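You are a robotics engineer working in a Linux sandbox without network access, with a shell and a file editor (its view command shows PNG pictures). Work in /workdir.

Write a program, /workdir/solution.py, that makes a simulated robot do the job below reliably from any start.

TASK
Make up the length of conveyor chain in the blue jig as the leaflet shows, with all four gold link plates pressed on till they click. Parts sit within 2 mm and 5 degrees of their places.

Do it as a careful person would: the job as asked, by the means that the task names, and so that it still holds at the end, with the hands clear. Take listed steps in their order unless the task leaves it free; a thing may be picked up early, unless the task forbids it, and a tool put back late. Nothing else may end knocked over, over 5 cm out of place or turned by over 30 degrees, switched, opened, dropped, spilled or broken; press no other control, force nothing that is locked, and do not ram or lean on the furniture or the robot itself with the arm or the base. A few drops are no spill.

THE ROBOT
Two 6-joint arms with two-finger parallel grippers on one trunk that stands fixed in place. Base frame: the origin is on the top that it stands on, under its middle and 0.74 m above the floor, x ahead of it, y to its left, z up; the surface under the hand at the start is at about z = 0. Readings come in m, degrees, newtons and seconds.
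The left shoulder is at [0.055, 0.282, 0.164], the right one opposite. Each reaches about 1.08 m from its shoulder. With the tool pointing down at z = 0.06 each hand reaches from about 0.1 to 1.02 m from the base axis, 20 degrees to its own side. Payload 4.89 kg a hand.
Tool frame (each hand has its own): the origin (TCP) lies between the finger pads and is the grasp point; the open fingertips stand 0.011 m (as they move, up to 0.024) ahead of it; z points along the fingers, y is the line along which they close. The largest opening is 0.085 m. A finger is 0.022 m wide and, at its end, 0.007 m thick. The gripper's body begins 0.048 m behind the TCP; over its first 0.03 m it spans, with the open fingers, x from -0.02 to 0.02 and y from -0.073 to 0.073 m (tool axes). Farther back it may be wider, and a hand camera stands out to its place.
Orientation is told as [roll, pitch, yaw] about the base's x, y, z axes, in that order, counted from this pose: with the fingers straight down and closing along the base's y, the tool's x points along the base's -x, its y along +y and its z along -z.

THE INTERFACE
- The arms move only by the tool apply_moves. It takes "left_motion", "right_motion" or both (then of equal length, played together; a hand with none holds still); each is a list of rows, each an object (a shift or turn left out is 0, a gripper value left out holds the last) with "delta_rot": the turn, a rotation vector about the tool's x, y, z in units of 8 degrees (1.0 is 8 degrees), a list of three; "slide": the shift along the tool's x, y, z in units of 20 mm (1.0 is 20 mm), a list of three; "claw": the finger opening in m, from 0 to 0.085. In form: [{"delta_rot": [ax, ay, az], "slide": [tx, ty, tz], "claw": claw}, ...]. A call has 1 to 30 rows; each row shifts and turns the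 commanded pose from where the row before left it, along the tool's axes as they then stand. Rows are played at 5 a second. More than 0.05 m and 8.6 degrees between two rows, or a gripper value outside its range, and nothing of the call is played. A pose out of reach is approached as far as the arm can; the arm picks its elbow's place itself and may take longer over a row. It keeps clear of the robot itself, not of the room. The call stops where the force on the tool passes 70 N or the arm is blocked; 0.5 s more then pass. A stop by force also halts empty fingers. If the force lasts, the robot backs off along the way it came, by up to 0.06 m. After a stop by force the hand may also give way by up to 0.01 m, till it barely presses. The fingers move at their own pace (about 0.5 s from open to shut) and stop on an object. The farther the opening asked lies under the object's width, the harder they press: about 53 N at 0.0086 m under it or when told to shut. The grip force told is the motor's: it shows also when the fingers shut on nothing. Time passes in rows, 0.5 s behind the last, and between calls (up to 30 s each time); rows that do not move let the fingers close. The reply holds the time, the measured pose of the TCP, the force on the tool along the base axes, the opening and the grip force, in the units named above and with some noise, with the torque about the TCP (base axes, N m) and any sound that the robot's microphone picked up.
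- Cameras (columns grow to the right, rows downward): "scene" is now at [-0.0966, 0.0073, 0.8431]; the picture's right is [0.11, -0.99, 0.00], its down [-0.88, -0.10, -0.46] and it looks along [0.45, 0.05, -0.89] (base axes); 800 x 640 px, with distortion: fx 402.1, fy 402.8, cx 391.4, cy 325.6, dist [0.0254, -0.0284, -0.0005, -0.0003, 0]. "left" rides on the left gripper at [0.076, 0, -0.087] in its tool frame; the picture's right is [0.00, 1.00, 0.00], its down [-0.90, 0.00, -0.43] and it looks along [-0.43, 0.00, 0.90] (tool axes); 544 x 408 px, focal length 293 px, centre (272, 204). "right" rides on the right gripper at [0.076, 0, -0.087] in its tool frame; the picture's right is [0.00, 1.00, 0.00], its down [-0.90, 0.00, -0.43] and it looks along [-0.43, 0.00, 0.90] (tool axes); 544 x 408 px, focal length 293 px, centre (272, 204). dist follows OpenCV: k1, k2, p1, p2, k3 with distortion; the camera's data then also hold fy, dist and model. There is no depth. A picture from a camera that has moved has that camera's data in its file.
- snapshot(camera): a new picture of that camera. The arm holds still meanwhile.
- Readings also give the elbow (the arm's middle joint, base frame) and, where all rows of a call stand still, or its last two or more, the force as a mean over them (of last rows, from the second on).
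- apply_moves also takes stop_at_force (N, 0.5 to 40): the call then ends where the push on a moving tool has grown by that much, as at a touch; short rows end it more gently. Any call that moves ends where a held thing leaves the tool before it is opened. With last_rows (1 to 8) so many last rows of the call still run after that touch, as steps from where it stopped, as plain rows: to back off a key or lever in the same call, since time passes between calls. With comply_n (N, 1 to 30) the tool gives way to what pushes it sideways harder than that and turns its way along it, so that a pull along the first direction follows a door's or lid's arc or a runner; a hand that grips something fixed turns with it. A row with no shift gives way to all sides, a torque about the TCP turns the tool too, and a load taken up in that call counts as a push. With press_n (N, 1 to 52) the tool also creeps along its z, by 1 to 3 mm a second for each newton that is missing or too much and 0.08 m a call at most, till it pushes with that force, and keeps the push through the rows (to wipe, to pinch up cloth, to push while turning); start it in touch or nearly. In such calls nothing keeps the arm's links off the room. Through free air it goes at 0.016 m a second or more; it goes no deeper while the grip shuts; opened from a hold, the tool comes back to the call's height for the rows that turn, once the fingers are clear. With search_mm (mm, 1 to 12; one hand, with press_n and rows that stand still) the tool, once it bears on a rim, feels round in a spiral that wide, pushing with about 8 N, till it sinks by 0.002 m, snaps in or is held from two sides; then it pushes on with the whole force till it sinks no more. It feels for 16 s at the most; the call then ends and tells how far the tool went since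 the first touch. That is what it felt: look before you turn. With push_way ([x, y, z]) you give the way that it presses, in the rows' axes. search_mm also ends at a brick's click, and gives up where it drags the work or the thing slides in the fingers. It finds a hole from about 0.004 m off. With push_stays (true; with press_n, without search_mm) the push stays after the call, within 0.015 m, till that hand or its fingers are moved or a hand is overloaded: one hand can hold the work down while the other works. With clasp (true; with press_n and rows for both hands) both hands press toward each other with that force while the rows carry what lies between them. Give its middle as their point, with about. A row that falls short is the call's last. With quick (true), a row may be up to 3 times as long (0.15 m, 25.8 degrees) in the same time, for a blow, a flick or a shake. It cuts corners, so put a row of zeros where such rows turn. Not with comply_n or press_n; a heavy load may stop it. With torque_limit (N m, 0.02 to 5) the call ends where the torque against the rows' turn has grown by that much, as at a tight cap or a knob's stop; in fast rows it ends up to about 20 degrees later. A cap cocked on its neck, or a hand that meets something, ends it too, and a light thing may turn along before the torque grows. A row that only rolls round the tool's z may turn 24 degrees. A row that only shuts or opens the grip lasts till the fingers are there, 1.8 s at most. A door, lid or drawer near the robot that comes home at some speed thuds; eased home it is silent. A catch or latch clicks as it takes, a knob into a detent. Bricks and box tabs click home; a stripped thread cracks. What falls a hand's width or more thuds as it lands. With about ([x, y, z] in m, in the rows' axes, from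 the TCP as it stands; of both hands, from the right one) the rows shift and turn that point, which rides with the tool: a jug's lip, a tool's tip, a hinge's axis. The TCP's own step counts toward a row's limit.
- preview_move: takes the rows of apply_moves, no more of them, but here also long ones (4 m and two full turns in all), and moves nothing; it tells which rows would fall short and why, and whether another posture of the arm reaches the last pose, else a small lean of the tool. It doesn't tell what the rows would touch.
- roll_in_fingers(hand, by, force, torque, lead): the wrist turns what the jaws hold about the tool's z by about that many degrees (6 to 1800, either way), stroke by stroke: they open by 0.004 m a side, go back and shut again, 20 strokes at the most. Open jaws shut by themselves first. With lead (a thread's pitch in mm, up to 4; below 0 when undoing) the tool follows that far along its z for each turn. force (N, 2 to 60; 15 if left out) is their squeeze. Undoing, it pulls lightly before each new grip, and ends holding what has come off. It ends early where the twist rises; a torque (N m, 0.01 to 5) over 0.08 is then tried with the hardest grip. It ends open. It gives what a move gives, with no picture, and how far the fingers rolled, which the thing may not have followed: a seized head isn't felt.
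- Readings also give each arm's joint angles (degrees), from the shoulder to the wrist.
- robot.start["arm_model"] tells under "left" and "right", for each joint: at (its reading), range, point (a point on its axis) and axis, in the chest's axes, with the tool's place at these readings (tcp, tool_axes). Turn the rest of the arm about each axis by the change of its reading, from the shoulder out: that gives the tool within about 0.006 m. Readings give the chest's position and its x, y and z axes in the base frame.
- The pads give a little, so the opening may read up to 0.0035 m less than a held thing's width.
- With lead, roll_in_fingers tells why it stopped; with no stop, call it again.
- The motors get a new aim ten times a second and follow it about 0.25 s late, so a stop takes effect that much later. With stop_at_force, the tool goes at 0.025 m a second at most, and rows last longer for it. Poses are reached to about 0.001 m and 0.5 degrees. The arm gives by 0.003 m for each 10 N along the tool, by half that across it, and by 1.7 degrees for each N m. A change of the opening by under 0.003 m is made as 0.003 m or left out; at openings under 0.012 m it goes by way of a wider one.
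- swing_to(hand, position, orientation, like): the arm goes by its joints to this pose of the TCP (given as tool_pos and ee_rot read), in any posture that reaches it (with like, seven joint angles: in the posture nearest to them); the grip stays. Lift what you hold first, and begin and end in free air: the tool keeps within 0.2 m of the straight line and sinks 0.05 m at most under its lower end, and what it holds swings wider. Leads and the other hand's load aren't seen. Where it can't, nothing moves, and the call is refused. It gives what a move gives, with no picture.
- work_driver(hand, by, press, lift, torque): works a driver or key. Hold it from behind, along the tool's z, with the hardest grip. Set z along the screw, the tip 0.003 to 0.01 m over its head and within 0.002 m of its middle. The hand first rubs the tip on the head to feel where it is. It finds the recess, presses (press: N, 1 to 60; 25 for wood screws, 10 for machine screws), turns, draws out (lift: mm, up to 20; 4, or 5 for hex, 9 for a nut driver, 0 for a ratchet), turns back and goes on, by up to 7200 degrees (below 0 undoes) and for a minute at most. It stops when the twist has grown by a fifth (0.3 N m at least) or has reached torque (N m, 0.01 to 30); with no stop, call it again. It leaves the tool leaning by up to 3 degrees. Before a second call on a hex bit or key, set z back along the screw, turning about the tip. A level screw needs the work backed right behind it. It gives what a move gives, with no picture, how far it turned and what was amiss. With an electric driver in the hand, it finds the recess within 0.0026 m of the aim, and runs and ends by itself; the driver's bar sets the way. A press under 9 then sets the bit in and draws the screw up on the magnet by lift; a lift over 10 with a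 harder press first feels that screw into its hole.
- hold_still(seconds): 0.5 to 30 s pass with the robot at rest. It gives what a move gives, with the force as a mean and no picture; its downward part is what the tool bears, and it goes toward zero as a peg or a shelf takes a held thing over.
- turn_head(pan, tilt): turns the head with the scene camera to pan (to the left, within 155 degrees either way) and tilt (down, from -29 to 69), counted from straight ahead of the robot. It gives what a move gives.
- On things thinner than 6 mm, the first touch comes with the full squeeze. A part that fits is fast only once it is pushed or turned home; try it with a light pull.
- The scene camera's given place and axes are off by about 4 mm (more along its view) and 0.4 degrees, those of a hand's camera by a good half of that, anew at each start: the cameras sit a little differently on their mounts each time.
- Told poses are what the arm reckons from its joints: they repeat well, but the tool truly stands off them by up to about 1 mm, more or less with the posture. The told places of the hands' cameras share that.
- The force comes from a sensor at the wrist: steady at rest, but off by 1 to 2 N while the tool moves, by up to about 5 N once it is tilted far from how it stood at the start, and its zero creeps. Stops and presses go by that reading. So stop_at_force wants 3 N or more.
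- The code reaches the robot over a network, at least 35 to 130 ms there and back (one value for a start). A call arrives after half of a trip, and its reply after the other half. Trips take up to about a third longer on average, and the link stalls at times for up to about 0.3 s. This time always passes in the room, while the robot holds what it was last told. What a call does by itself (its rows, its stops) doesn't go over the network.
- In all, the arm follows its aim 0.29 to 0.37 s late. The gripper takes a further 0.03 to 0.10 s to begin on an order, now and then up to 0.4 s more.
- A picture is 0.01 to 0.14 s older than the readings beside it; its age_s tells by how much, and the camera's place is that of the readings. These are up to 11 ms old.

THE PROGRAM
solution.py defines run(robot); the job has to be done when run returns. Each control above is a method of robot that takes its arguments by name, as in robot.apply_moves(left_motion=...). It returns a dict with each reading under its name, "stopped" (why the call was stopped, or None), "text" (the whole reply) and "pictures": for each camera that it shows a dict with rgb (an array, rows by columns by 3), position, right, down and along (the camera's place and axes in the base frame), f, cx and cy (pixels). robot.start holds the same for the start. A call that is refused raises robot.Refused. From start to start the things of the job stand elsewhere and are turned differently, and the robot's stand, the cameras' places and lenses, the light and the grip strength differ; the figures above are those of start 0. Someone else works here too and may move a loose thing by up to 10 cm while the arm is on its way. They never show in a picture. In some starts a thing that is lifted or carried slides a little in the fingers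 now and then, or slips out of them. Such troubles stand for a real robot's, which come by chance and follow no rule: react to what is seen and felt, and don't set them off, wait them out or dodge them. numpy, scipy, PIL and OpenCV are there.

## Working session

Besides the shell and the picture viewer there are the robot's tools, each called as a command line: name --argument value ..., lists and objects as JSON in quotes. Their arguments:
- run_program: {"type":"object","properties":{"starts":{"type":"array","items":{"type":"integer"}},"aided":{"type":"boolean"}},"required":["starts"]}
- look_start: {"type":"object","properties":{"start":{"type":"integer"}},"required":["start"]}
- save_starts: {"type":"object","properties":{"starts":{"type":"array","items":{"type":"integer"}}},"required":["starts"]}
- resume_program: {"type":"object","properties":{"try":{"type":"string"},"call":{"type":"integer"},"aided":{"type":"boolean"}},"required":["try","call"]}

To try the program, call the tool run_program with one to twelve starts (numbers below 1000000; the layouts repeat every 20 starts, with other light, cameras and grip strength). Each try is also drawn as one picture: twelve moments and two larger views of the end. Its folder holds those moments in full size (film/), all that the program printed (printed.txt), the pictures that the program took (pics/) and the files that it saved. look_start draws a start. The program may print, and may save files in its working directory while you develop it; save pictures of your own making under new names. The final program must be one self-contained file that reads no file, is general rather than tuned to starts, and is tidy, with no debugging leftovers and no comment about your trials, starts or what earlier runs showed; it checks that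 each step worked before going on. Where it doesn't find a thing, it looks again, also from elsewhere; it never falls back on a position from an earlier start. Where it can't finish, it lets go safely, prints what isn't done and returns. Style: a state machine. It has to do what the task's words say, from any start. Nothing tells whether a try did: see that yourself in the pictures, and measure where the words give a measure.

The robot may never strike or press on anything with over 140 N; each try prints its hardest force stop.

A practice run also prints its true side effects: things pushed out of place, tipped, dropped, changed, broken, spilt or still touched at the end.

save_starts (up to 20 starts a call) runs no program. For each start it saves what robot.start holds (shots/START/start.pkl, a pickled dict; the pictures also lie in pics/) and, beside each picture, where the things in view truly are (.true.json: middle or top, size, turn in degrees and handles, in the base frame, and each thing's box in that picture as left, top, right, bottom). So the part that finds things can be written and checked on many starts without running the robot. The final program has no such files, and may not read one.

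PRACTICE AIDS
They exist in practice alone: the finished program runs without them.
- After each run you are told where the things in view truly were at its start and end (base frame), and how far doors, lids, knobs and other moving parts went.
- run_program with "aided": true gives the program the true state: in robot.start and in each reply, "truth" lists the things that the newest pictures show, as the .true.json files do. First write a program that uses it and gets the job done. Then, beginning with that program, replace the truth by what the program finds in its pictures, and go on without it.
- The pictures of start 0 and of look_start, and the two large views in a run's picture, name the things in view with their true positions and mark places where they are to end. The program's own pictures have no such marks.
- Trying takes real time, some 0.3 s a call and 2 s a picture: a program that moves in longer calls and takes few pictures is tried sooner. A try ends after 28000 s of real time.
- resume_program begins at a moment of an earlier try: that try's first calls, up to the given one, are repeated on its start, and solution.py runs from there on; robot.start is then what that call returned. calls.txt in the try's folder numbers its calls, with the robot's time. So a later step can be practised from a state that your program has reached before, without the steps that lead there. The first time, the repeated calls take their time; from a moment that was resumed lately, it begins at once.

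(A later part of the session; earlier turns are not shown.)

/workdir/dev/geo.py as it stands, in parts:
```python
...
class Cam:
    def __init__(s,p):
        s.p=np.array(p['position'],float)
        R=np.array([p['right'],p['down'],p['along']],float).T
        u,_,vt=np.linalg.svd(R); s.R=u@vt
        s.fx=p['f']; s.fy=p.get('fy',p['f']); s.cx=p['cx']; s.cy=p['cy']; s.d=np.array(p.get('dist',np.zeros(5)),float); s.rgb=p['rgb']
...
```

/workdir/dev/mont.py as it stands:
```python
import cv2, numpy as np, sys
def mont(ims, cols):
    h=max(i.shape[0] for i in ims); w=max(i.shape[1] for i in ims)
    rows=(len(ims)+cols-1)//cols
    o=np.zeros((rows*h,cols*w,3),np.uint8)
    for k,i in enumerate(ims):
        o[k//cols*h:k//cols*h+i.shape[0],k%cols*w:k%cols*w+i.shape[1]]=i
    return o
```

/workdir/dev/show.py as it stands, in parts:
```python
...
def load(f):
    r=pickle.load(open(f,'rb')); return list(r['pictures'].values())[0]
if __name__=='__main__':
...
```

View /workdir/dev/a.png

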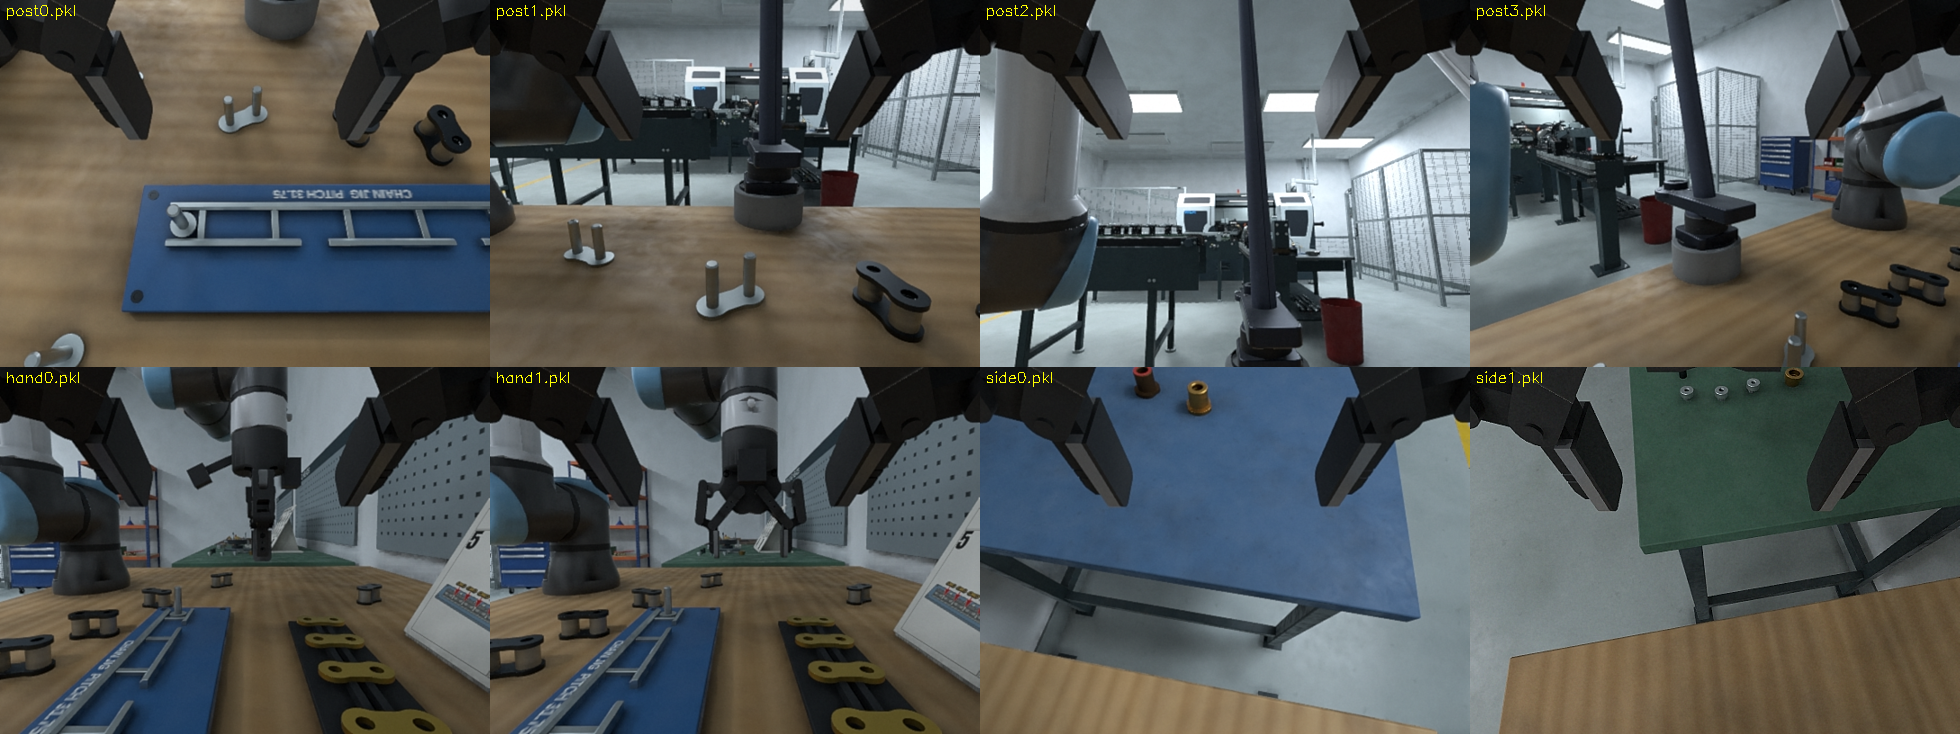

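View /workdir/dev/b.png

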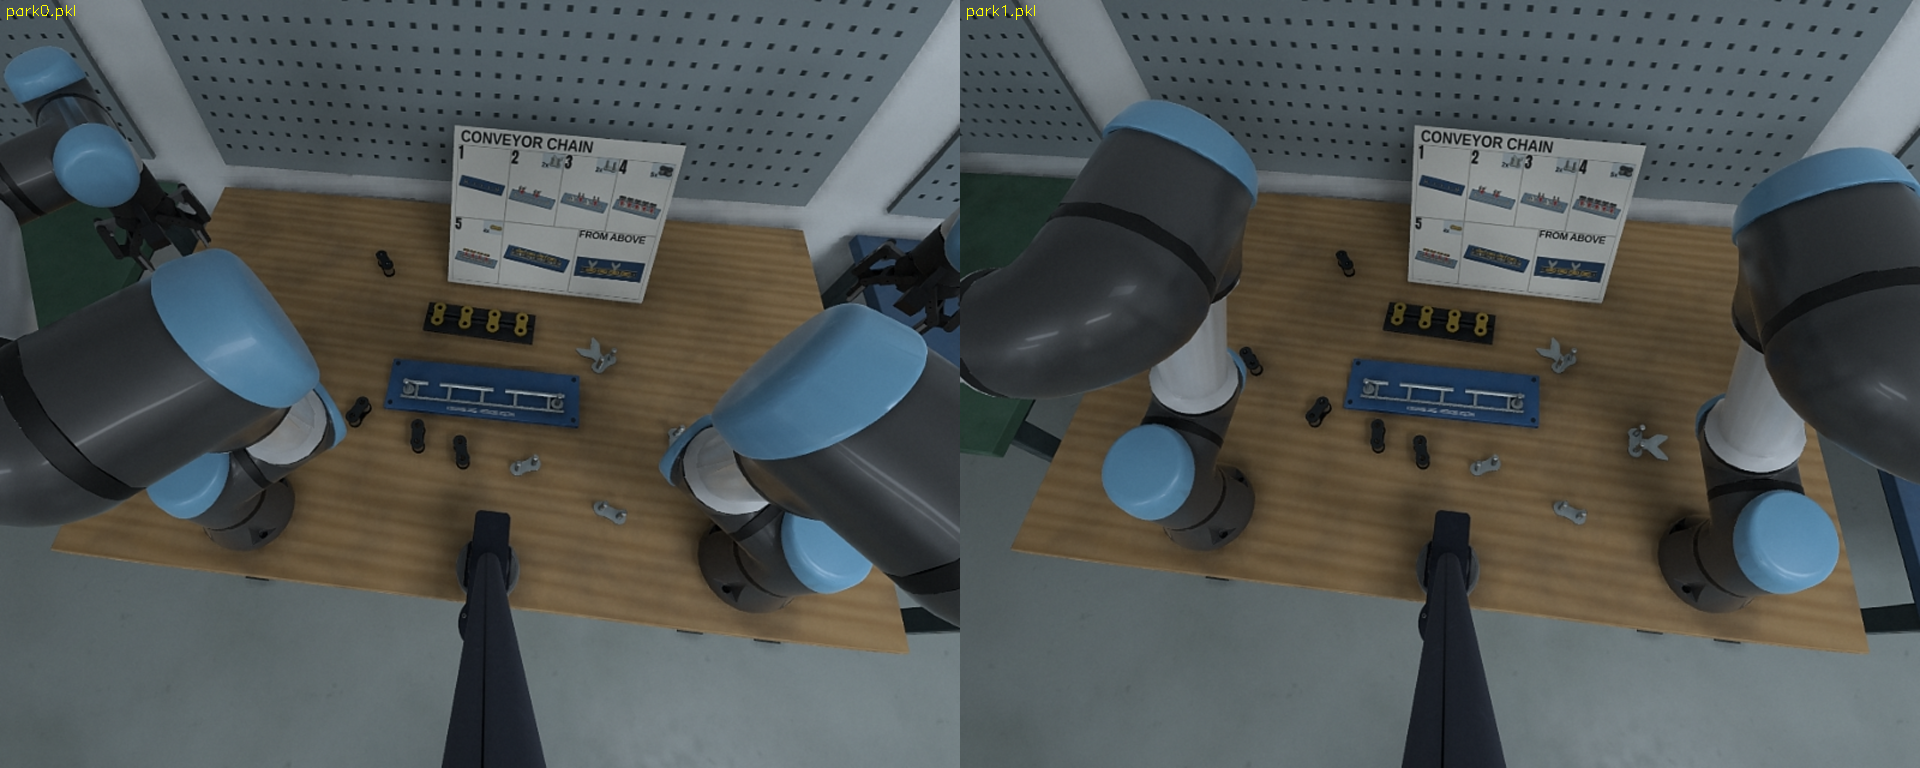

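```bash
cd /workdir; mkdir -p src; cat > src/10_geometry.py <<'E'
"""Make up a length of conveyor chain in the blue jig, as the leaflet shows.

Order of work: carrier links into pockets 1 and 3, pin links into pockets 2 and 4, five roller
links over the pins, then four link plates, each pressed on till it clicks.

The scene camera finds things roughly. The hand cameras, calibrated on the jig, measure them by
fitting edge models: where a part lies, how it sits in the fingers, and whether it is home.
Lengths are in metres and angles in degrees. Poses are 4 x 4 matrices in the base frame.
"""
from dataclasses import dataclass, field

import cv2
import numpy as np
from scipy.optimize import least_squares
from scipy.spatial.transform import Rotation

MM = 1e-3
PITCH = 31.75 * MM
JIG_TOP = 12 * MM
PLATE_THICK = 4 * MM
PIN_HEIGHT = 40 * MM
ROLLER_HEIGHT = 28.6 * MM
REST_TOP = 14 * MM


# ---------------------------------------------------------------------------------- poses

def frame(position=(0, 0, 0), rpy=(0, 0, 0)):
    pose = np.eye(4)
    pose[:3, :3] = Rotation.from_euler("xyz", rpy, degrees=True).as_matrix()
    pose[:3, 3] = position
    return pose


def twist(step):
    """Pose from a shift (mm) and a rotation vector (degrees)."""
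    pose = np.eye(4)
    pose[:3, :3] = Rotation.from_rotvec(step[3:6], degrees=True).as_matrix()
    pose[:3, 3] = np.asarray(step[:3]) * MM
    return pose


def untwist(pose):
    return np.r_[pose[:3, 3] / MM, Rotation.from_matrix(pose[:3, :3]).as_rotvec(degrees=True)]


def inverse(pose):
    back = np.eye(4)
    back[:3, :3] = pose[:3, :3].T
    back[:3, 3] = -pose[:3, :3].T @ pose[:3, 3]
    return back


def carry(pose, points):
    return np.asarray(points) @ pose[:3, :3].T + pose[:3, 3]


def shifted(pose, dx=0.0, dy=0.0, dz=0.0):
    return frame((dx, dy, dz)) @ pose


def at_height(pose, z):
    return shifted(pose, dz=z - pose[2, 3])


def yaw_of(pose):
    return np.degrees(np.arctan2(pose[1, 0], pose[0, 0]))


def tilt_of(pose):
    return np.degrees(np.arccos(np.clip(pose[2, 2], -1, 1)))


def unit(vectors):
    return vectors / np.maximum(np.linalg.norm(vectors, axis=-1, keepdims=True), 1e-12)


FINGERS_DOWN = frame(rpy=(0, 180, 0))
HALF_TURN = frame(rpy=(0, 0, 180))


def tool_pose(position, yaw=0.0, pitch=0.0):
    return frame(position, (0, pitch, yaw)) @ FINGERS_DOWN


# ---------------------------------------------------------------------------------- shapes

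def circle(x, y, radius, start=0, end=360):
    angles = np.radians(np.linspace(start, end, 33))
    return np.c_[x + radius * np.cos(angles), y + radius * np.sin(angles)]


def rectangle(x0, x1, y0, y1):
    return np.array([(x0, y0), (x1, y0), (x1, y1), (x0, y1), (x0, y0)], float)


def link_outline(fork=False):
    """Outline of a chain plate (mm): x runs through both pins, a carrier's fork points to +y."""
    lobe = circle(15.875, 0, 12.5, -116, 116)
    waist = [(8.6, 10.55), (6.5, 10.2)]
    prong = [(10, 11.05), (10, 22), (24, 40), (24, 58), (19, 58), (0, 39.5)]
    half = np.vstack([np.array(waist[::-1]) * (1, -1), lobe, prong if fork else waist])
    return np.vstack([half, half[::-1] * (-1, 1), half[:1]])


def trace(outline, z, spacing=2.0):
    """Evenly spaced points and their tangents along a polyline at the height z (all mm)."""
    outline = np.asarray(outline, float)
    run = np.r_[0, np.cumsum(np.linalg.norm(np.diff(outline, axis=0), axis=1))]
    count = max(2, round(run[-1] / spacing))
    stops = (np.arange(count) + 0.5) * run[-1] / count

    def along(s):
        return np.c_[np.interp(s, run, outline[:, 0]), np.interp(s, run, outline[:, 1]),
                     np.full(count, float(z))]

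    return np.hstack([along(stops) * MM, unit(along(stops + 0.4) - along(stops - 0.4))])


class Prism:
    """An outline drawn up from z0 to z1 (mm), for telling what it hides."""
    CELLS = 5

    def __init__(self, outline, z0, z1):
        self.low = np.r_[outline.min(0), z0 + 0.1]
        self.high = np.r_[outline.max(0), z1 - 0.1]
        corners = np.round((outline - self.low[:2]) * self.CELLS).astype(np.int32) + 2
        inside = np.zeros(corners.max(0)[::-1] + 3, np.uint8)
        cv2.fillPoly(inside, [corners], 1)
        self.inside = cv2.erode(inside, np.ones((3, 3), np.uint8)) > 0

    def hides(self, points, eye):
        rays = eye - points
        rays[np.abs(rays) < 1e-9] = 1e-9
        a, b = (self.low - points) / rays, (self.high - points) / rays
        enter = np.maximum(np.minimum(a, b).max(1), 0.006)
        leave = np.minimum(np.maximum(a, b).min(1), 1.0)
        hidden = enter < leave
        steps = np.linspace(enter[hidden], leave[hidden], 10).T[..., None]
        spots = points[hidden, None, :2] + steps * rays[hidden, None, :2]
        cells = np.round((spots - self.low[:2]) * self.CELLS).astype(int) + 2
        hidden[hidden] = self.inside[cells[..., 1], cells[..., 0]].any(1)
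        return hidden


class Shape:
    """A rigid thing as sharp edges, upright rods (x, y, radius, z0, z1 in mm) and solid prisms."""

    def __init__(self, edges=(), rods=(), prisms=(), face=0.0):
        self.sharp = np.vstack(edges) if edges else np.zeros((0, 6))
        self.rods = rods
        self.prisms = list(prisms) + [Prism(circle(x, y, r), z0, z1) for x, y, r, z0, z1 in rods]
        self.face = face

    def edges(self, eye):
        """Points and tangents of the sharp edges and of the rods' flanks as seen from the eye."""
        found = [self.sharp]
        for x, y, radius, z0, z1 in self.rods:
            away = eye[:2] / MM - (x, y)
            if np.hypot(*away) < 0.25 * abs(eye[2] / MM - z1):
                continue
            z = np.arange(z0 + 3, z1 - 1, 3.0)
            spread = np.arccos(min(1.0, radius / np.hypot(*away)))
            for angle in np.arctan2(away[1], away[0]) + np.array([-spread, spread]):
                flank = np.tile([x + radius * np.cos(angle), y + radius * np.sin(angle)], (len(z), 1))
                found.append(np.c_[flank * MM, z * MM, np.tile([0, 0, 1], (len(z), 1))])
        found = np.vstack(found)
        return found[:, :3], found[:, 3:]

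    def hides(self, points, eye):
        hidden = np.zeros(len(points), bool)
        for prism in self.prisms:
            hidden |= prism.hides(points / MM, eye / MM)
        return hidden


def pin_link_shape(fork):
    outline = link_outline(fork)
    pins = (-15.875, 15.875)
    return Shape([trace(outline, 4)] + [trace(circle(x, 0, 3.8), 40, 1.5) for x in pins],
                 [(x, 0, 4.76, 4, 39.2) for x in pins], [Prism(outline, 0, 4)], PLATE_THICK)


def roller_link_shape():
    outline, top = link_outline(), ROLLER_HEIGHT / MM
    holes = [trace(circle(x, 0, 5.2), z, 1.5) for x in (-15.875, 15.875) for z in (0, top)]
    return Shape([trace(outline, z) for z in (0, 4, top - 4, top)] + holes, (),
                 [Prism(outline, 0, 4), Prism(outline, top - 4, top)]
                 + [Prism(circle(x, 0, 9.5), 4, top - 4) for x in (-15.875, 15.875)], ROLLER_HEIGHT)


def link_plate_shape():
    outline = link_outline()
    holes = [trace(circle(x, 0, 5.0), 4, 1.5) for x in (-15.875, 15.875)]
    return Shape([trace(outline, 4)] + holes, (), [Prism(outline, 0, 4)], PLATE_THICK)


def jig_shape():
    """The jig's frame lies on the table under the chain's middle; x runs along the chain, from
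    pocket 1 to pocket 4, and y points to the side where the forks stick out."""
    base = rectangle(-185, 185, -40, 68)
    rails = [rectangle(-155.4, 155.4, -19.1, -13)]
    rails += [rectangle(a, b, 13, 19.1) for a, b in ((-155.4, -106.5), (-84, 20.5), (43, 155.4))]
    edges = [trace(base, 11.1, 6)]
    edges += [trace([(a[0], y), (b[0], y)], 18.9, 6)
              for (a, b, *_), y in zip(rails, (-19.1, 19.1, 19.1, 19.1))]
    for side in (-1, 1):
        edges += [trace(circle(side * 174, y, 5), 12.3) for y in (-29, 57)]
        edges += [trace(circle(side * 142.875, 0, 11.1), 16, 3), trace(circle(side * 142.875, 0, 3.8), 52.1)]
        edges += [trace([(x, -10), (x, 10)], 15.5) for x in np.arange(-2, 3) * 63.5 + side * 2.93]
    posts = [Prism(circle(x, 0, 5.2), 16, 51) for x in (-142.875, 142.875)]
    return Shape(edges, (), posts, JIG_TOP)


def fingertip_reach(opening):
    """How far the fingertips stand ahead of the TCP; they swing on an arc as they close."""
    return np.interp(opening, (0, 0.015, 0.03, 0.04, 0.05, 0.06, 0.07, 0.085),
                     (0.024, 0.0243, 0.0235, 0.0224, 0.0208, 0.0187, 0.016, 0.0109))


def finger_shape(opening):
    """What the gripper hides from its own camera, in the tool frame."""
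    half, tip = opening / 2 / MM - 0.7, fingertip_reach(opening) / MM + 0.7
    boxes = [(12.2, half, half + 10, tip - 40, tip), (10, half, half + 18, tip - 45, tip - 4),
             (18, half, 80, tip - 70, tip - 33), (21, min(half, 10), 80, -90, -45)]
    return Shape(prisms=[Prism(rectangle(-x, x, side * y0, side * y1), z0, z1)
                         for x, y0, y1, z0, z1 in boxes for side in (-1, 1)])


SHAPES = {"carrier link": pin_link_shape(True), "pin link": pin_link_shape(False),
          "roller link": roller_link_shape(), "link plate": link_plate_shape()}
JIG = jig_shape()

E
cat > src/20_vision.py <<'E'

# ---------------------------------------------------------------------------------- vision

@dataclass
class Fit:
    pose: np.ndarray
    score: float
    count: int


class View:
    """One picture with its camera; `screens` lists (shape, pose) of things that block the sight."""

    def __init__(self, picture, mount_error=np.eye(4), screens=()):
        u, _, vt = np.linalg.svd(np.array([picture[k] for k in ("right", "down", "along")]).T)
        self.told = frame(picture["position"])
        self.told[:3, :3] = u @ vt
        self.pose = self.told @ mount_error
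        self.eye = self.pose[:3, 3]
        self.focal = np.array([picture["f"], picture.get("fy", picture["f"])])
        self.centre = np.array([picture["cx"], picture["cy"]]) - 0.5
        self.dist = np.array(picture.get("dist", np.zeros(5)), float)
        self.screens = list(screens)
        self.image = cv2.GaussianBlur(picture["rgb"].astype(np.float32), (0, 0), 0.7)
        self.size = np.array(self.image.shape[1::-1])
        grain = np.median(np.linalg.norm(np.diff(self.image, axis=1), axis=2))
        self.faint = 1.5 + 2.0 * grain

    def project(self, points):
        local = carry(inverse(self.pose), points)
        depth = np.maximum(local[..., 2], 0.01)
        x, y = local[..., 0] / depth, local[..., 1] / depth
        k1, k2, p1, p2, k3 = self.dist
        r = np.minimum(x * x + y * y, 2.2)
        gain = 1 + r * (k1 + r * (k2 + r * k3))
        bent = np.stack([x * gain + 2 * p1 * x * y + p2 * (r + 2 * x * x),
                         y * gain + 2 * p2 * x * y + p1 * (r + 2 * y * y)], -1)
        return bent * self.focal + self.centre

    def dropped(self, points, z):
        """Where the sight lines through the points meet the level z."""
        rays = points - self.eye
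        return self.eye + rays * ((z - self.eye[2]) / np.minimum(rays[..., 2:], -1e-6))

    def sample(self, pixels):
        pixels = pixels.astype(np.float32)
        return cv2.remap(self.image, pixels[..., 0], pixels[..., 1], cv2.INTER_CUBIC,
                         borderMode=cv2.BORDER_REPLICATE)

    def shows(self, points, screens=()):
        pixels = self.project(points)
        seen = ((pixels > 3) & (pixels < self.size - 4)).all(1)
        for shape, pose in [*screens, *self.screens]:
            back = inverse(pose)
            seen[seen] = ~shape.hides(carry(back, points[seen]), carry(back, self.eye))
        return seen

    def outline(self, shape, pose):
        """The shape's edges that this camera can see: points and tangents in the shape's frame."""
        points, tangents = shape.edges(carry(inverse(pose), self.eye))
        seen = self.shows(carry(pose, points), [(shape, pose)])
        return points[seen], tangents[seen]

    def edges_near(self, pose, points, tangents, reach):
        """For each edge point: its pixel, its normal, and the offset and strength of the colour
        step that is found along that normal."""
        pixels = self.project(carry(pose, points))
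        normals = unit(self.project(carry(pose, points + 0.1 * MM * tangents)) - pixels)[:, ::-1] * (1, -1)
        offsets = np.arange(-reach - 1, reach + 1.01, 0.25)
        profile = self.sample(pixels[:, None] + normals[:, None] * offsets[:, None])
        step = np.linalg.norm(profile[:, 4:] - profile[:, :-4], axis=2)
        before, here, after = step[:, :-2], step[:, 1:-1], step[:, 2:]
        offsets = offsets[3:-3]
        peaks = here * ((here > before) & (here >= after))
        merit = np.minimum(peaks, 3 * self.faint) * (1 + 0.002 * peaks) * np.exp(-(offsets / reach) ** 2)
        best = np.arange(len(points)), merit.argmax(1)
        bend = np.minimum(before[best] - 2 * here[best] + after[best], -1e-6)
        fine = 0.125 * np.clip((before[best] - after[best]) / bend, -1, 1)
        return pixels, normals, offsets[best[1]] + fine, peaks[best]

    def judge(self, shape, pose):
        """The share of the shape's visible edges that the picture bears out."""
        points, tangents = self.outline(shape, pose)
        if len(points) < 20:
            return Fit(pose, 0.0, len(points))
        _, _, offsets, strength = self.edges_near(pose, points, tangents, 1.5)
        borne = np.clip(strength / self.faint - 0.7, 0, 1) * np.exp(-(offsets / 0.9) ** 2)
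        return Fit(pose, float(borne.mean()), len(points))

    def fit(self, shape, guess, slack, reaches=(5, 3, 2, 1.5)):
        """Pull the shape onto the picture's edges. `slack` is how far the pose may be expected to
        differ from the guess, in mm and degrees along and about the shape's own axes."""
        step, slack = np.zeros(6), np.asarray(slack, float)
        for reach in reaches:
            pose = guess @ twist(step)
            points, tangents = self.outline(shape, pose)
            if len(points) < 20:
                break
            pixels, normals, offsets, strength = self.edges_near(pose, points, tangents, reach)
            slopes = np.stack([((self.project(carry(guess @ twist(step + nudge), points)) - pixels)
                                * normals).sum(1) / 0.01 for nudge in 0.01 * np.eye(6)], 1)
            trust, change = np.clip(strength / self.faint - 0.7, 0, 1), np.zeros(6)
            for scale in reach * np.array([1.0, 0.6, 0.4, 0.3, 0.25]):
                weight = trust / (1 + ((offsets - slopes @ change) / scale) ** 2) ** 2
                change = np.linalg.solve(slopes.T @ (slopes * weight[:, None]) + np.diag(slack ** -2),
                                         slopes.T @ (weight * offsets) - step / slack ** 2)
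            step += change
        return self.judge(shape, guess @ twist(step))

    def sweep(self, shape, guesses, radius, cell=MM, keep=4):
        """Slide each guess over the table by up to `radius`; return the best matching poses."""
        level = carry(guesses[0], (0, 0, shape.face))[2]
        middle = guesses[0][:2, 3]
        reach = int(radius / cell)
        span = int(np.abs(shape.sharp[:, :3]).max() * 1.6 / cell)
        ticks = np.arange(-reach - span, reach + span + 1) * cell
        grid = np.stack([*np.meshgrid(middle[0] + ticks, middle[1] + ticks),
                         np.full((len(ticks),) * 2, level)], -1)
        flat = cv2.GaussianBlur(self.sample(self.project(grid)), (0, 0), 0.6)
        gy, gx = np.gradient(flat, axis=(0, 1))
        lean = ((gx + 1j * gy) ** 2).sum(2)
        lean *= np.tanh(np.sqrt(np.abs(lean)) / (2.5 * self.faint)) ** 2 / np.maximum(np.abs(lean), 1e-6)
        fields = [cv2.GaussianBlur(part.astype(np.float32), (0, 0), 0.7) for part in (lean.real, lean.imag)]
        found = []
        for guess in guesses:
            points, tangents = shape.edges(carry(inverse(guess), self.eye))
            seen = ~shape.hides(points, carry(inverse(guess), self.eye))
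            spots = self.dropped(carry(guess, points[seen]), level)[:, :2]
            ways = unit(self.dropped(carry(guess, points[seen] + MM * tangents[seen]), level)[:, :2] - spots)
            across = -(ways @ (1, 1j)) ** 2
            cells = np.clip(np.round((spots - middle) / cell).astype(int) + span, 0, 2 * span)
            match = 0
            for values, weights in zip(fields, (across.real, across.imag)):
                stencil = np.zeros((2 * span + 1,) * 2, np.float32)
                np.add.at(stencil, (cells[:, 1], cells[:, 0]), weights / len(cells))
                match = match + cv2.matchTemplate(values, stencil, cv2.TM_CCORR)
            for _ in range(2):
                _, value, _, (ix, iy) = cv2.minMaxLoc(match)
                found.append((value, shifted(guess, (ix - reach) * cell, (iy - reach) * cell)))
                cv2.circle(match, (ix, iy), 6, -1.0, -1)
        best = []
        for _, pose in sorted(found, key=lambda item: -item[0]):
            gaps = [untwist(inverse(other) @ pose) for other in best]
            if all(np.linalg.norm(gap[:3]) > 4 * cell / MM or np.linalg.norm(gap[3:]) > 12 for gap in gaps):
                best.append(pose)
            if len(best) == keep:
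                break
        return best

E
cat > dev/core.py <<'E'
import glob,pickle,json,sys
sys.path.insert(0,'/workdir/dev')
exec(compile(''.join(open(f).read() for f in sorted(glob.glob('/workdir/src/*.py'))),'core_src','exec'))
from mont import mont
np.set_printoptions(precision=2,suppress=True,linewidth=170)
def pic(path):
    if path.endswith('pkl'): return list(pickle.load(open(path,'rb'))['pictures'].values())[0]
    d=json.load(open(path[:-4]+'.json')); d['rgb']=cv2.imread(path)[...,::-1].copy(); return d
NOM=np.eye(4); NOM[:3,:3]=np.array([[0,1,0],[-.9027,0,-.4303],[-.4303,0,.9027]]).T; NOM[:3,3]=[.076,0,-.087]
def hview(path,err=np.eye(4),opening=0.085):
    v=View(pic(path),err); v.screens=[(finger_shape(opening),v.pose@inverse(NOM))]; return v
def draw(v,items,sc=2,crop=None,gain=None):
    im=v.image[...,::-1]; im=np.clip(im*(gain or 130/np.percentile(im,70)),0,255).astype(np.uint8)
    im=cv2.resize(im,None,fx=sc,fy=sc,interpolation=cv2.INTER_CUBIC); allp=[]
    for sh,pose in items:
        P,T=v.outline(sh,pose)
        if len(P)==0: continue
        px,n,o,s=v.edges_near(pose,P,T,1.5); allp.append(px)
        for u,a,b in zip(px,o,s): cv2.circle(im,tuple(np.round((u+.5)*sc-.5).astype(int)),1,(0,255,0) if abs(a)<.75 and b>1.2*v.faint else (0,0,255),-1)
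    if crop and allp:
        c=np.vstack(allp); c=(c.min(0)+c.max(0))/2; c=np.clip(c,crop/2,v.size-crop/2); x,y=((c-crop/2)*sc).astype(int); im=im[y:y+crop*sc,x:x+crop*sc]
    return np.ascontiguousarray(im[::-1,::-1] if v.size[0]<600 else im)
E
cat > dev/t1.py <<'E'
from core import *
import time
x=pickle.load(open('/workdir/dev/he.pkl','rb')); err=twist(x[:6])
R='/workdir/runs/003_start20/'; ims=[]
for kind,fs,c,z,e in (('carrier link',['car0','car1','car3','car4','car5','car6'],(0.44,-0.19),0,err),('link plate',['pl0','pl1','pl2','pl4'],(0.48,0.04),.014,err),('roller link',['rol0','rol3','rol4','rol5','rol6'],(0.62,0.28),0,np.eye(4)),('pin link',['jig6'],(0.19,-0.05),0,err)):
    for f in fs:
        v=hview(R+f+'.pkl',e); sh=SHAPES[kind]; t=time.time()
        c0=v.sweep(sh,[frame((*c,z),(0,0,a)) for a in range(0,360 if kind[0]=='c' else 180,6)],0.03); t1=time.time()
        fits=[v.fit(sh,p,(3,3,1,.05,.05,5)) for p in c0]; b=max(fits,key=lambda f:f.score)
        print(f,b.pose[:3,3]*1000,round(yaw_of(b.pose),2),[round(f.score,2) for f in fits],b.count,round(v.faint,1),round(t1-t,2),round(time.time()-t1,2))
        ims.append(draw(v,[(sh,b.pose)],2,220))
cv2.imwrite('/workdir/dev/a.png',mont(ims,4))
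E
cd dev; python3 t1.py
```

```text
car0 [ 414.92 -193.82    0.31] -47.68 [0.8, 0.33, 0.37, 0.28] 209 3.8 0.42 0.07
car1 [ 414.65 -194.18    0.26] -47.77 [0.92, 0.52, 0.25, 0.34] 209 3.8 0.43 0.06
car3 [ 415.38 -193.96    0.11] -47.65 [0.86, 0.86, 0.33, 0.26] 210 3.8 0.46 0.07
car4 [ 415.33 -193.51    0.35] -47.68 [0.85, 0.47, 0.85, 0.28] 197 3.8 0.45 0.06
car5 [ 414.69 -193.83    0.06] -47.75 [0.84, 0.15, 0.33, 0.32] 170 3.9 0.43 0.07
car6 [ 415.02 -193.85   -0.14] -47.73 [0.91, 0.91, 0.53, 0.19] 177 3.8 0.42 0.06
pl0 [484.65  35.27  14.32] 177.29 [0.95, 0.96, 0.51, 0.5] 114 3.6 0.11 0.04
pl1 [484.32  34.76  14.35] 177.33 [0.97, 0.97, 0.48, 0.51] 114 4.2 0.11 0.05
pl2 [484.46  34.88  14.06] -2.68 [0.94, 0.94, 0.52, 0.51] 114 4.2 0.1 0.03
pl4 [484.22  35.17  14.02] 177.28 [0.94, 0.94, 0.52, 0.51] 114 3.7 0.11 0.05
rol0 [615.09 286.38  -2.07] 36.23 [0.8, 0.43, 0.47, 0.39] 191 4.2 0.14 0.08
rol3 [612.6  287.46  -2.18] 36.37 [0.77, 0.4, 0.37, 0.4] 221 4.2 0.15 0.08
rol4 [613.85 285.53  -1.83] 36.73 [0.77, 0.38, 0.37, 0.36] 234 4.2 0.13 0.08
rol5 [616.81 287.73  -1.9 ] 36.34 [0.82, 0.46, 0.48, 0.25] 199 4.2 0.13 0.08
rol6 [614.1  285.78  -1.58] 36.32 [0.83, 0.49, 0.48, 0.43] 154 4.3 0.13 0.07
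jig6 [183.76 -51.08   0.04] 114.71 [0.93, 0.67, 0.49, 0.56] 89 4.3 0.14 0.05
```

View /workdir/dev/a.png

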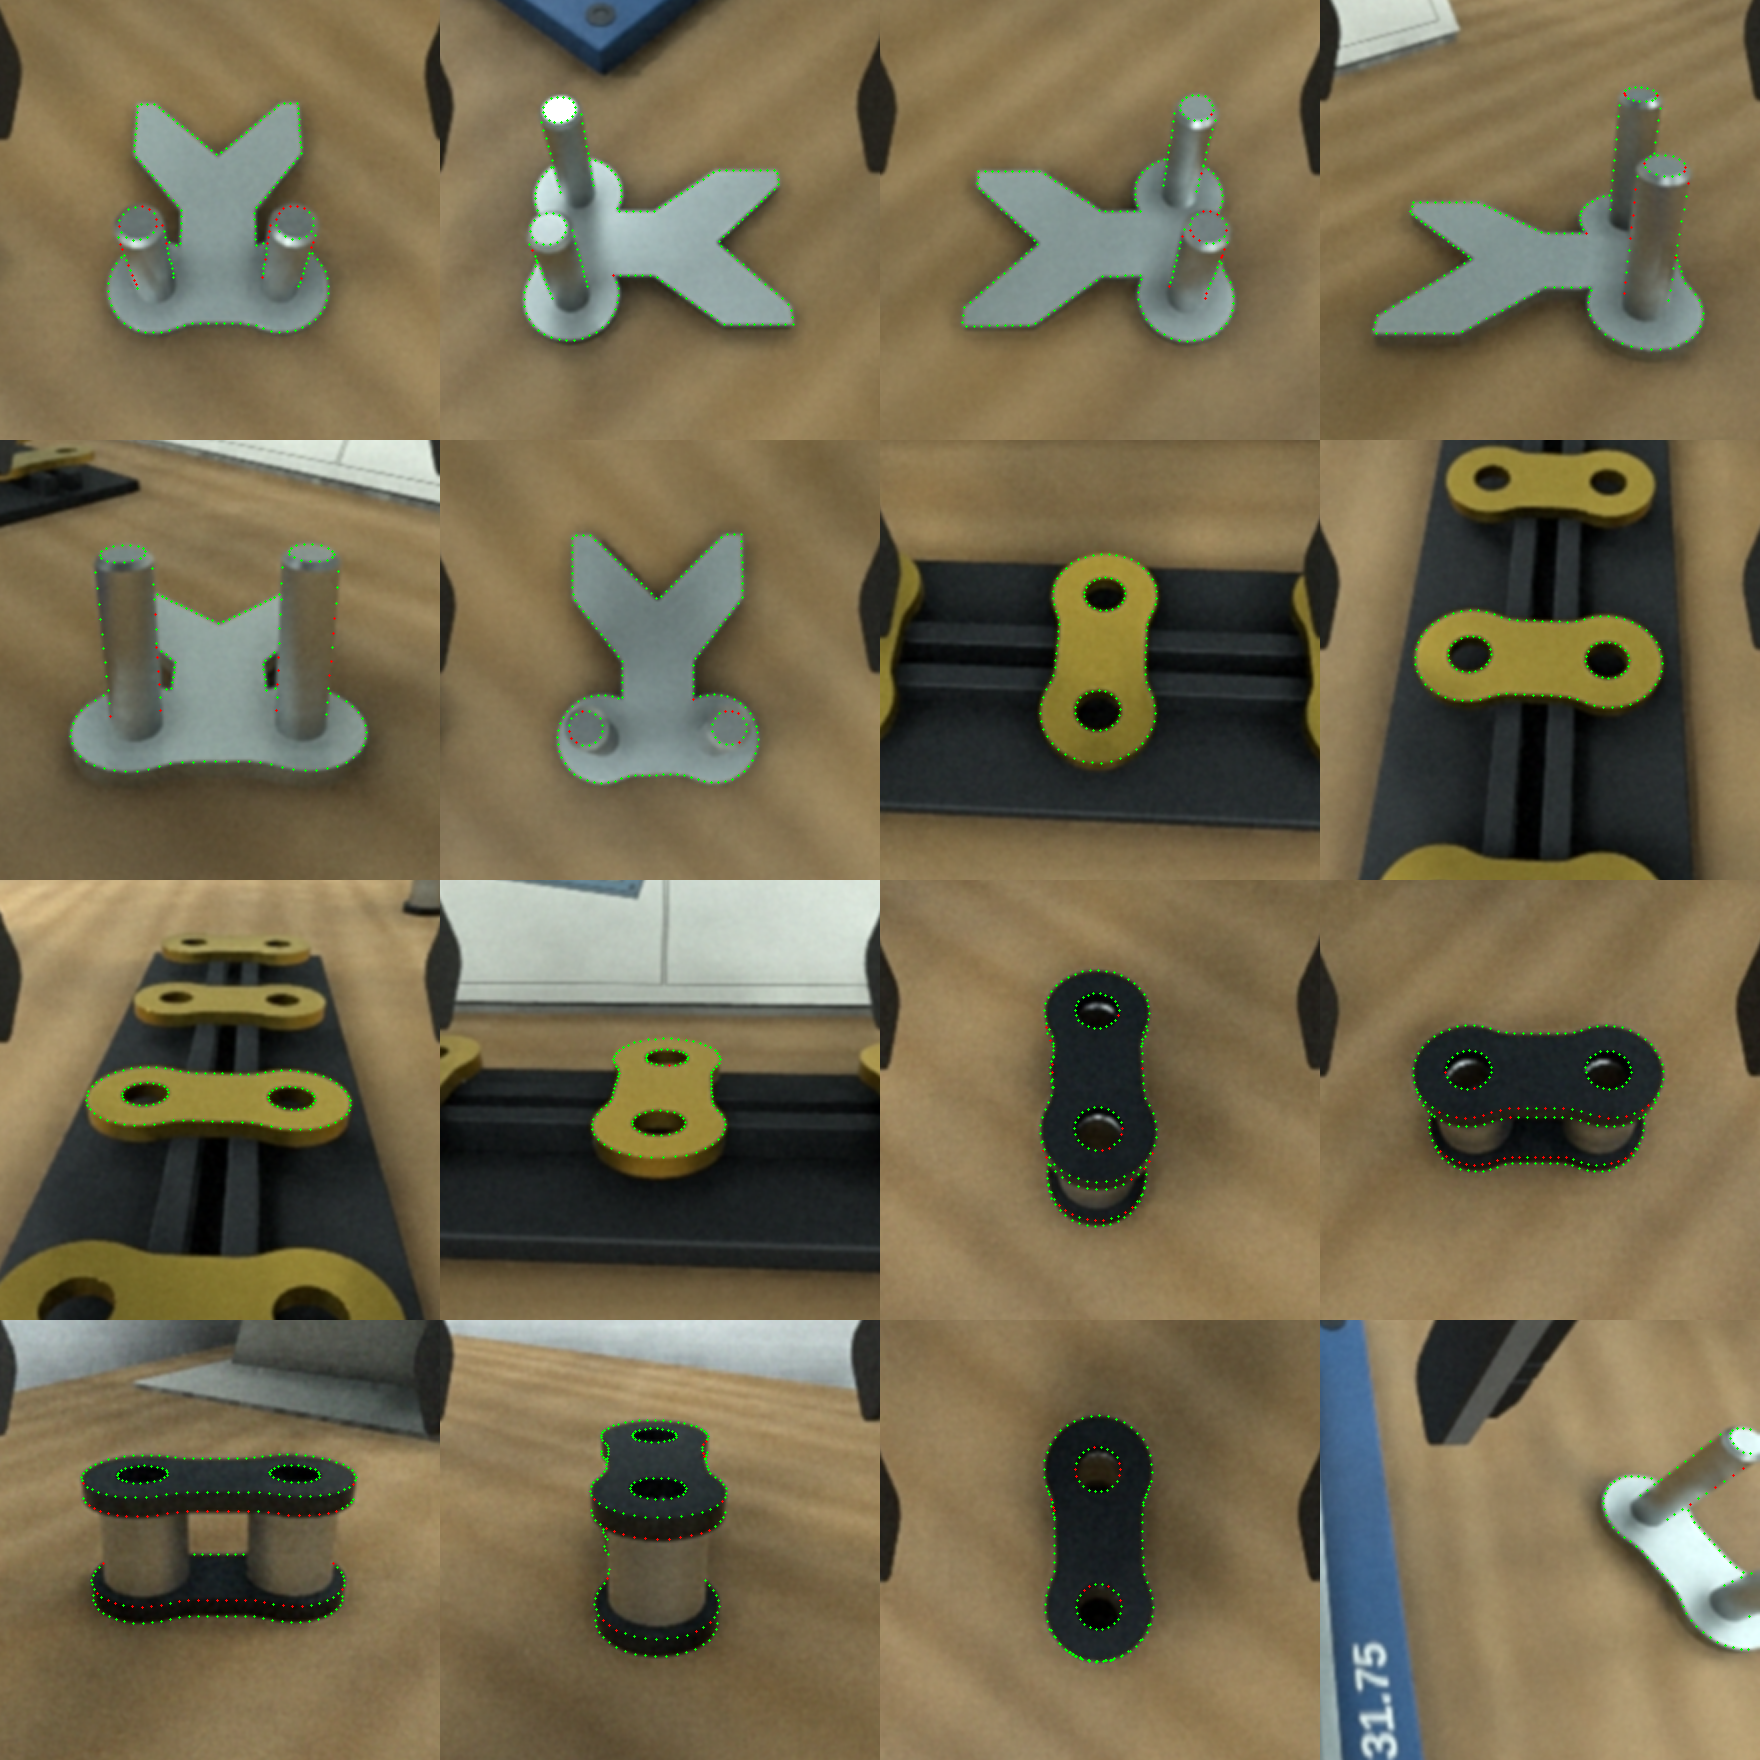

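```bash
cd /workdir/dev; cat > ba_parts.py <<'E'
from core import *
R='/workdir/runs/003_start20/'
x=pickle.load(open('/workdir/dev/he.pkl','rb')); err=twist(x[:6])
def outl(g,fork=False):
    lobe=circle(15.875,0,g['r'],-116,116); waist=[(8.6,g['w']+g['f']),(6.5,g['w'])]
    prong=[(g['n'],11.05),(g['n'],g['a']),(g['b'],g['c']),(g['b'],g['d']),(g['e'],g['d']),(0,g['v'])] if fork else waist
    half=np.vstack([np.array(waist[::-1])*(1,-1),lobe,prong]); return np.vstack([half,half[::-1]*(-1,1),half[:1]])
def tr(o,z,n):
    run=np.r_[0,np.cumsum(np.linalg.norm(np.diff(o,axis=0),axis=1))]; return trace(o,z,run[-1]/n)
def car(g):
    o=outl(g,True); pins=(-15.875,15.875)
    return [tr(o,4,170),tr(o,4-g['t'],170)]+[tr(circle(x,0,g['tr']),g['h'],16) for x in pins]
def rol(g):
    o=outl(g); return [tr(o,z,80) for z in (0,g['t'],g['h']-g['t'],g['h'])]+[tr(circle(x,0,g['hr']),g['h'],20) for x in (-15.875,15.875)]
def pla(g):
    o=outl(g); return [tr(o,z,80) for z in (4,4-g['t'])]+[tr(circle(x,0,g['hr']),4,20) for x in (-15.875,15.875)]
B=dict(r=12.5,w=10.2,f=.35)
for kind,fn,G,fs,p0,e in (('carrier link',car,dict(B,n=10,a=22,b=24,c=40,d=58,e=19,v=39.5,t=4,tr=3.8,h=40),['car0','car1','car2','car3','car4','car5','car6'],frame((.415,-.1939,0),(0,0,-47.7)),err),
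    ('roller link',rol,dict(B,t=4,h=28.6,hr=5.2),['rol0','rol1','rol2','rol3','rol4','rol5','rol6'],frame((.6145,.2865,-.002),(0,0,36.3)),np.eye(4)),
    ('link plate',pla,dict(B,t=4,hr=5),['pl0','pl1','pl2','pl3','pl4'],frame((.4845,.035,.014),(0,0,-2.7)),err)):
    vs=[hview(R+f+'.pkl',e) for f in fs]; sh=SHAPES[kind]
    P0=[v.fit(sh,v.sweep(sh,[p0],.008)[0],(3,3,3,.2,.2,3)).pose for v in vs]
    names=list(G); g=np.array(list(G.values()),float); X=np.zeros((len(vs),6))
    for it in range(4):
        E_=np.vstack(fn(dict(zip(names,g)))); obs=[]
        for v,p,x_ in zip(vs,P0,X):
            pose=p@twist(x_); Q=E_[:,:3].copy(); ok=v.shows(carry(pose,Q),[(sh,pose)])
            px,n,o,s=v.edges_near(pose,Q,E_[:,3:],2); ok&=s>1.3*v.faint; obs.append((ok,(px+n*o[:,None])[ok],n[ok]))
        def res(w):
            Q=np.vstack(fn(dict(zip(names,w[:len(g)]))))[:,:3]; Xs=w[len(g):].reshape(-1,6)
            return np.concatenate([((v.project(carry(p@twist(x_),Q[ok]))-q)*n).sum(1) for v,p,x_,(ok,q,n) in zip(vs,P0,Xs,obs)]+[(w[:len(g)]-list(G.values()))*.1,(Xs*[.1,.1,.1,3,3,.1]).ravel()])
        s=least_squares(res,np.r_[g,X.ravel()],loss='cauchy',f_scale=.4,max_nfev=10,diff_step=None); g=s.x[:len(g)]; X=s.x[len(g):].reshape(-1,6)
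    print(kind,np.median(abs(s.fun)),{k:round(float(a),2) for k,a in zip(names,g)})
    print(np.array([untwist(p@twist(x_)) for p,x_ in zip(P0,X)]))
E
python3 ba_parts.py
```

```text
carrier link 0.12669852644258775 {'r': 12.64, 'w': 10.23, 'f': 0.44, 'n': 10.25, 'a': 22.07, 'b': 24.17, 'c': 40.17, 'd': 58.27, 'e': 18.94, 'v': 39.41, 't': 4.05, 'tr': 3.86, 'h': 40.22}
[[ 415.07 -193.59   -0.28   -0.18    0.19  -47.74]
 [ 414.27 -193.95   -0.45   -0.1     0.21  -47.76]
 [ 414.99 -193.6    -0.59   -0.16    0.19  -47.71]
 [ 415.53 -194.2    -0.49    0.08   -0.03  -47.67]
 [ 415.68 -194.07   -0.12   -0.18   -0.12  -47.74]
 [ 415.17 -193.46   -0.38   -0.03   -0.01  -47.69]
 [ 415.09 -193.78   -0.94   -0.07    0.08  -47.73]]
roller link 0.12208557602549995 {'r': 12.41, 'w': 10.0, 'f': 0.49, 't': 4.37, 'h': 28.46, 'hr': 5.22}
[[615.01 286.32  -1.9   -0.03   0.08  36.22]
 [616.07 288.25  -1.5    0.01   0.01  36.28]
 [614.66 286.19  -2.11  -0.01   0.05  36.27]
 [612.58 287.51  -1.97  -0.04  -0.02  36.31]
 [613.59 285.87  -1.6    0.03   0.15  36.33]
 [616.33 287.39  -1.56  -0.07   0.08  36.27]
 [614.1  285.75  -1.37   0.01  -0.02  36.2 ]]
link plate 0.11251858924086341 {'r': 12.63, 'w': 10.23, 'f': 0.52, 't': 3.97, 'hr': 5.02}
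[[484.99  35.29  13.83   0.02   0.07  -2.73]
 [484.29  35.16  13.81   0.04   0.02  -2.67]
 [484.45  35.35  13.8    0.17  -0.01  -2.75]
 [485.01  35.32  13.64   0.01   0.08  -2.76]
 [484.64  35.19  13.81   0.01   0.05  -2.66]]
```

```bash
cd /workdir/dev; python3 - <<'E'
s=open('../src/20_vision.py').read()
s=s.replace('''        self.image = cv2.GaussianBlur(picture["rgb"].astype(np.float32), (0, 0), 0.7)
''','''        self.light = cv2.GaussianBlur((picture["rgb"].astype(np.float32) / 255) ** GAMMA, (0, 0), 0.7)
        self.image = as_shown(self.light)
''')
s=s.replace('''        return cv2.remap(self.image, pixels[..., 0], pixels[..., 1], cv2.INTER_CUBIC,''','''        return cv2.remap(self.light, pixels[..., 0], pixels[..., 1], cv2.INTER_CUBIC,''')
s=s.replace('''        peaks = here * ((here > before) & (here >= after))
''','''        shown = as_shown(profile)
        peaks = np.linalg.norm(shown[:, 5:-1] - shown[:, 1:-5], axis=2) * ((here > before) & (here >= after))
''')
s=s.replace("cv2.GaussianBlur(self.sample(self.project(grid)), (0, 0), 0.6)","cv2.GaussianBlur(as_shown(self.sample(self.project(grid))), (0, 0), 0.6)")
s=s.replace("2 * here[best] + after[best], -1e-6)","2 * here[best] + after[best], -1e-9)")
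s=s.replace('''@dataclass
class Fit:''','''GAMMA = 2.2


def as_shown(light):
    return 255 * np.maximum(light, 0) ** (1 / GAMMA)


@dataclass
class Fit:''')
open('../src/20_vision.py','w').write(s)
E
python3 ba_parts.py; sed -i 's/^GAMMA = 2.2/GAMMA = 1.6/' ../src/20_vision.py;  python3 ba_parts.py | grep link
```

```text
carrier link 0.12562320807995683 {'r': 12.56, 'w': 10.13, 'f': 0.47, 'n': 10.08, 'a': 22.07, 'b': 24.07, 'c': 40.17, 'd': 58.15, 'e': 18.99, 'v': 39.25, 't': 4.25, 'tr': 3.82, 'h': 40.15}
[[ 415.04 -193.6    -0.21   -0.13    0.12  -47.75]
 [ 414.33 -193.98   -0.34   -0.1     0.15  -47.78]
 [ 414.95 -193.63   -0.48   -0.13    0.16  -47.72]
 [ 415.5  -194.18   -0.41    0.03   -0.05  -47.7 ]
 [ 415.65 -194.02   -0.07   -0.16   -0.08  -47.74]
 [ 415.09 -193.52   -0.28   -0.03    0.02  -47.68]
 [ 415.07 -193.77   -0.87   -0.04    0.08  -47.72]]
roller link 0.12538811488341442 {'r': 12.47, 'w': 10.04, 'f': 0.47, 't': 4.47, 'h': 28.54, 'hr': 5.32}
[[614.95 286.29  -1.83  -0.07   0.14  36.28]
 [616.1  288.24  -1.6   -0.15  -0.09  36.24]
 [614.59 286.16  -2.04  -0.02   0.11  36.24]
 [612.53 287.6   -1.88   0.07   0.01  36.31]
 [613.56 285.9   -1.62   0.07   0.19  36.29]
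 [616.31 287.38  -1.6   -0.04   0.11  36.28]
 [614.03 285.73  -1.19  -0.01  -0.01  36.27]]
link plate 0.09701427243746474 {'r': 12.48, 'w': 10.08, 'f': 0.51, 't': 3.95, 'hr': 5.18}
[[484.87  35.28  13.97   0.02  -0.03  -2.72]
 [484.3   35.05  13.93   0.02   0.    -2.73]
 [484.42  35.1   13.92   0.05   0.01  -2.73]
 [484.9   35.32  13.75   0.01  -0.01  -2.7 ]
 [484.48  35.18  13.88  -0.     0.02  -2.63]]
carrier link 0.12201899813545564 {'r': 12.6, 'w': 10.17, 'f': 0.46, 'n': 10.14, 'a': 22.03, 'b': 24.11, 'c': 40.18, 'd': 58.2, 'e': 18.97, 'v': 39.32, 't': 4.15, 'tr': 3.83, 'h': 40.18}
roller link 0.11894074786652074 {'r': 12.45, 'w': 10.02, 'f': 0.48, 't': 4.42, 'h': 28.51, 'hr': 5.29}
link plate 0.1008577894731716 {'r': 12.54, 'w': 10.14, 'f': 0.52, 't': 3.97, 'hr': 5.11}
```

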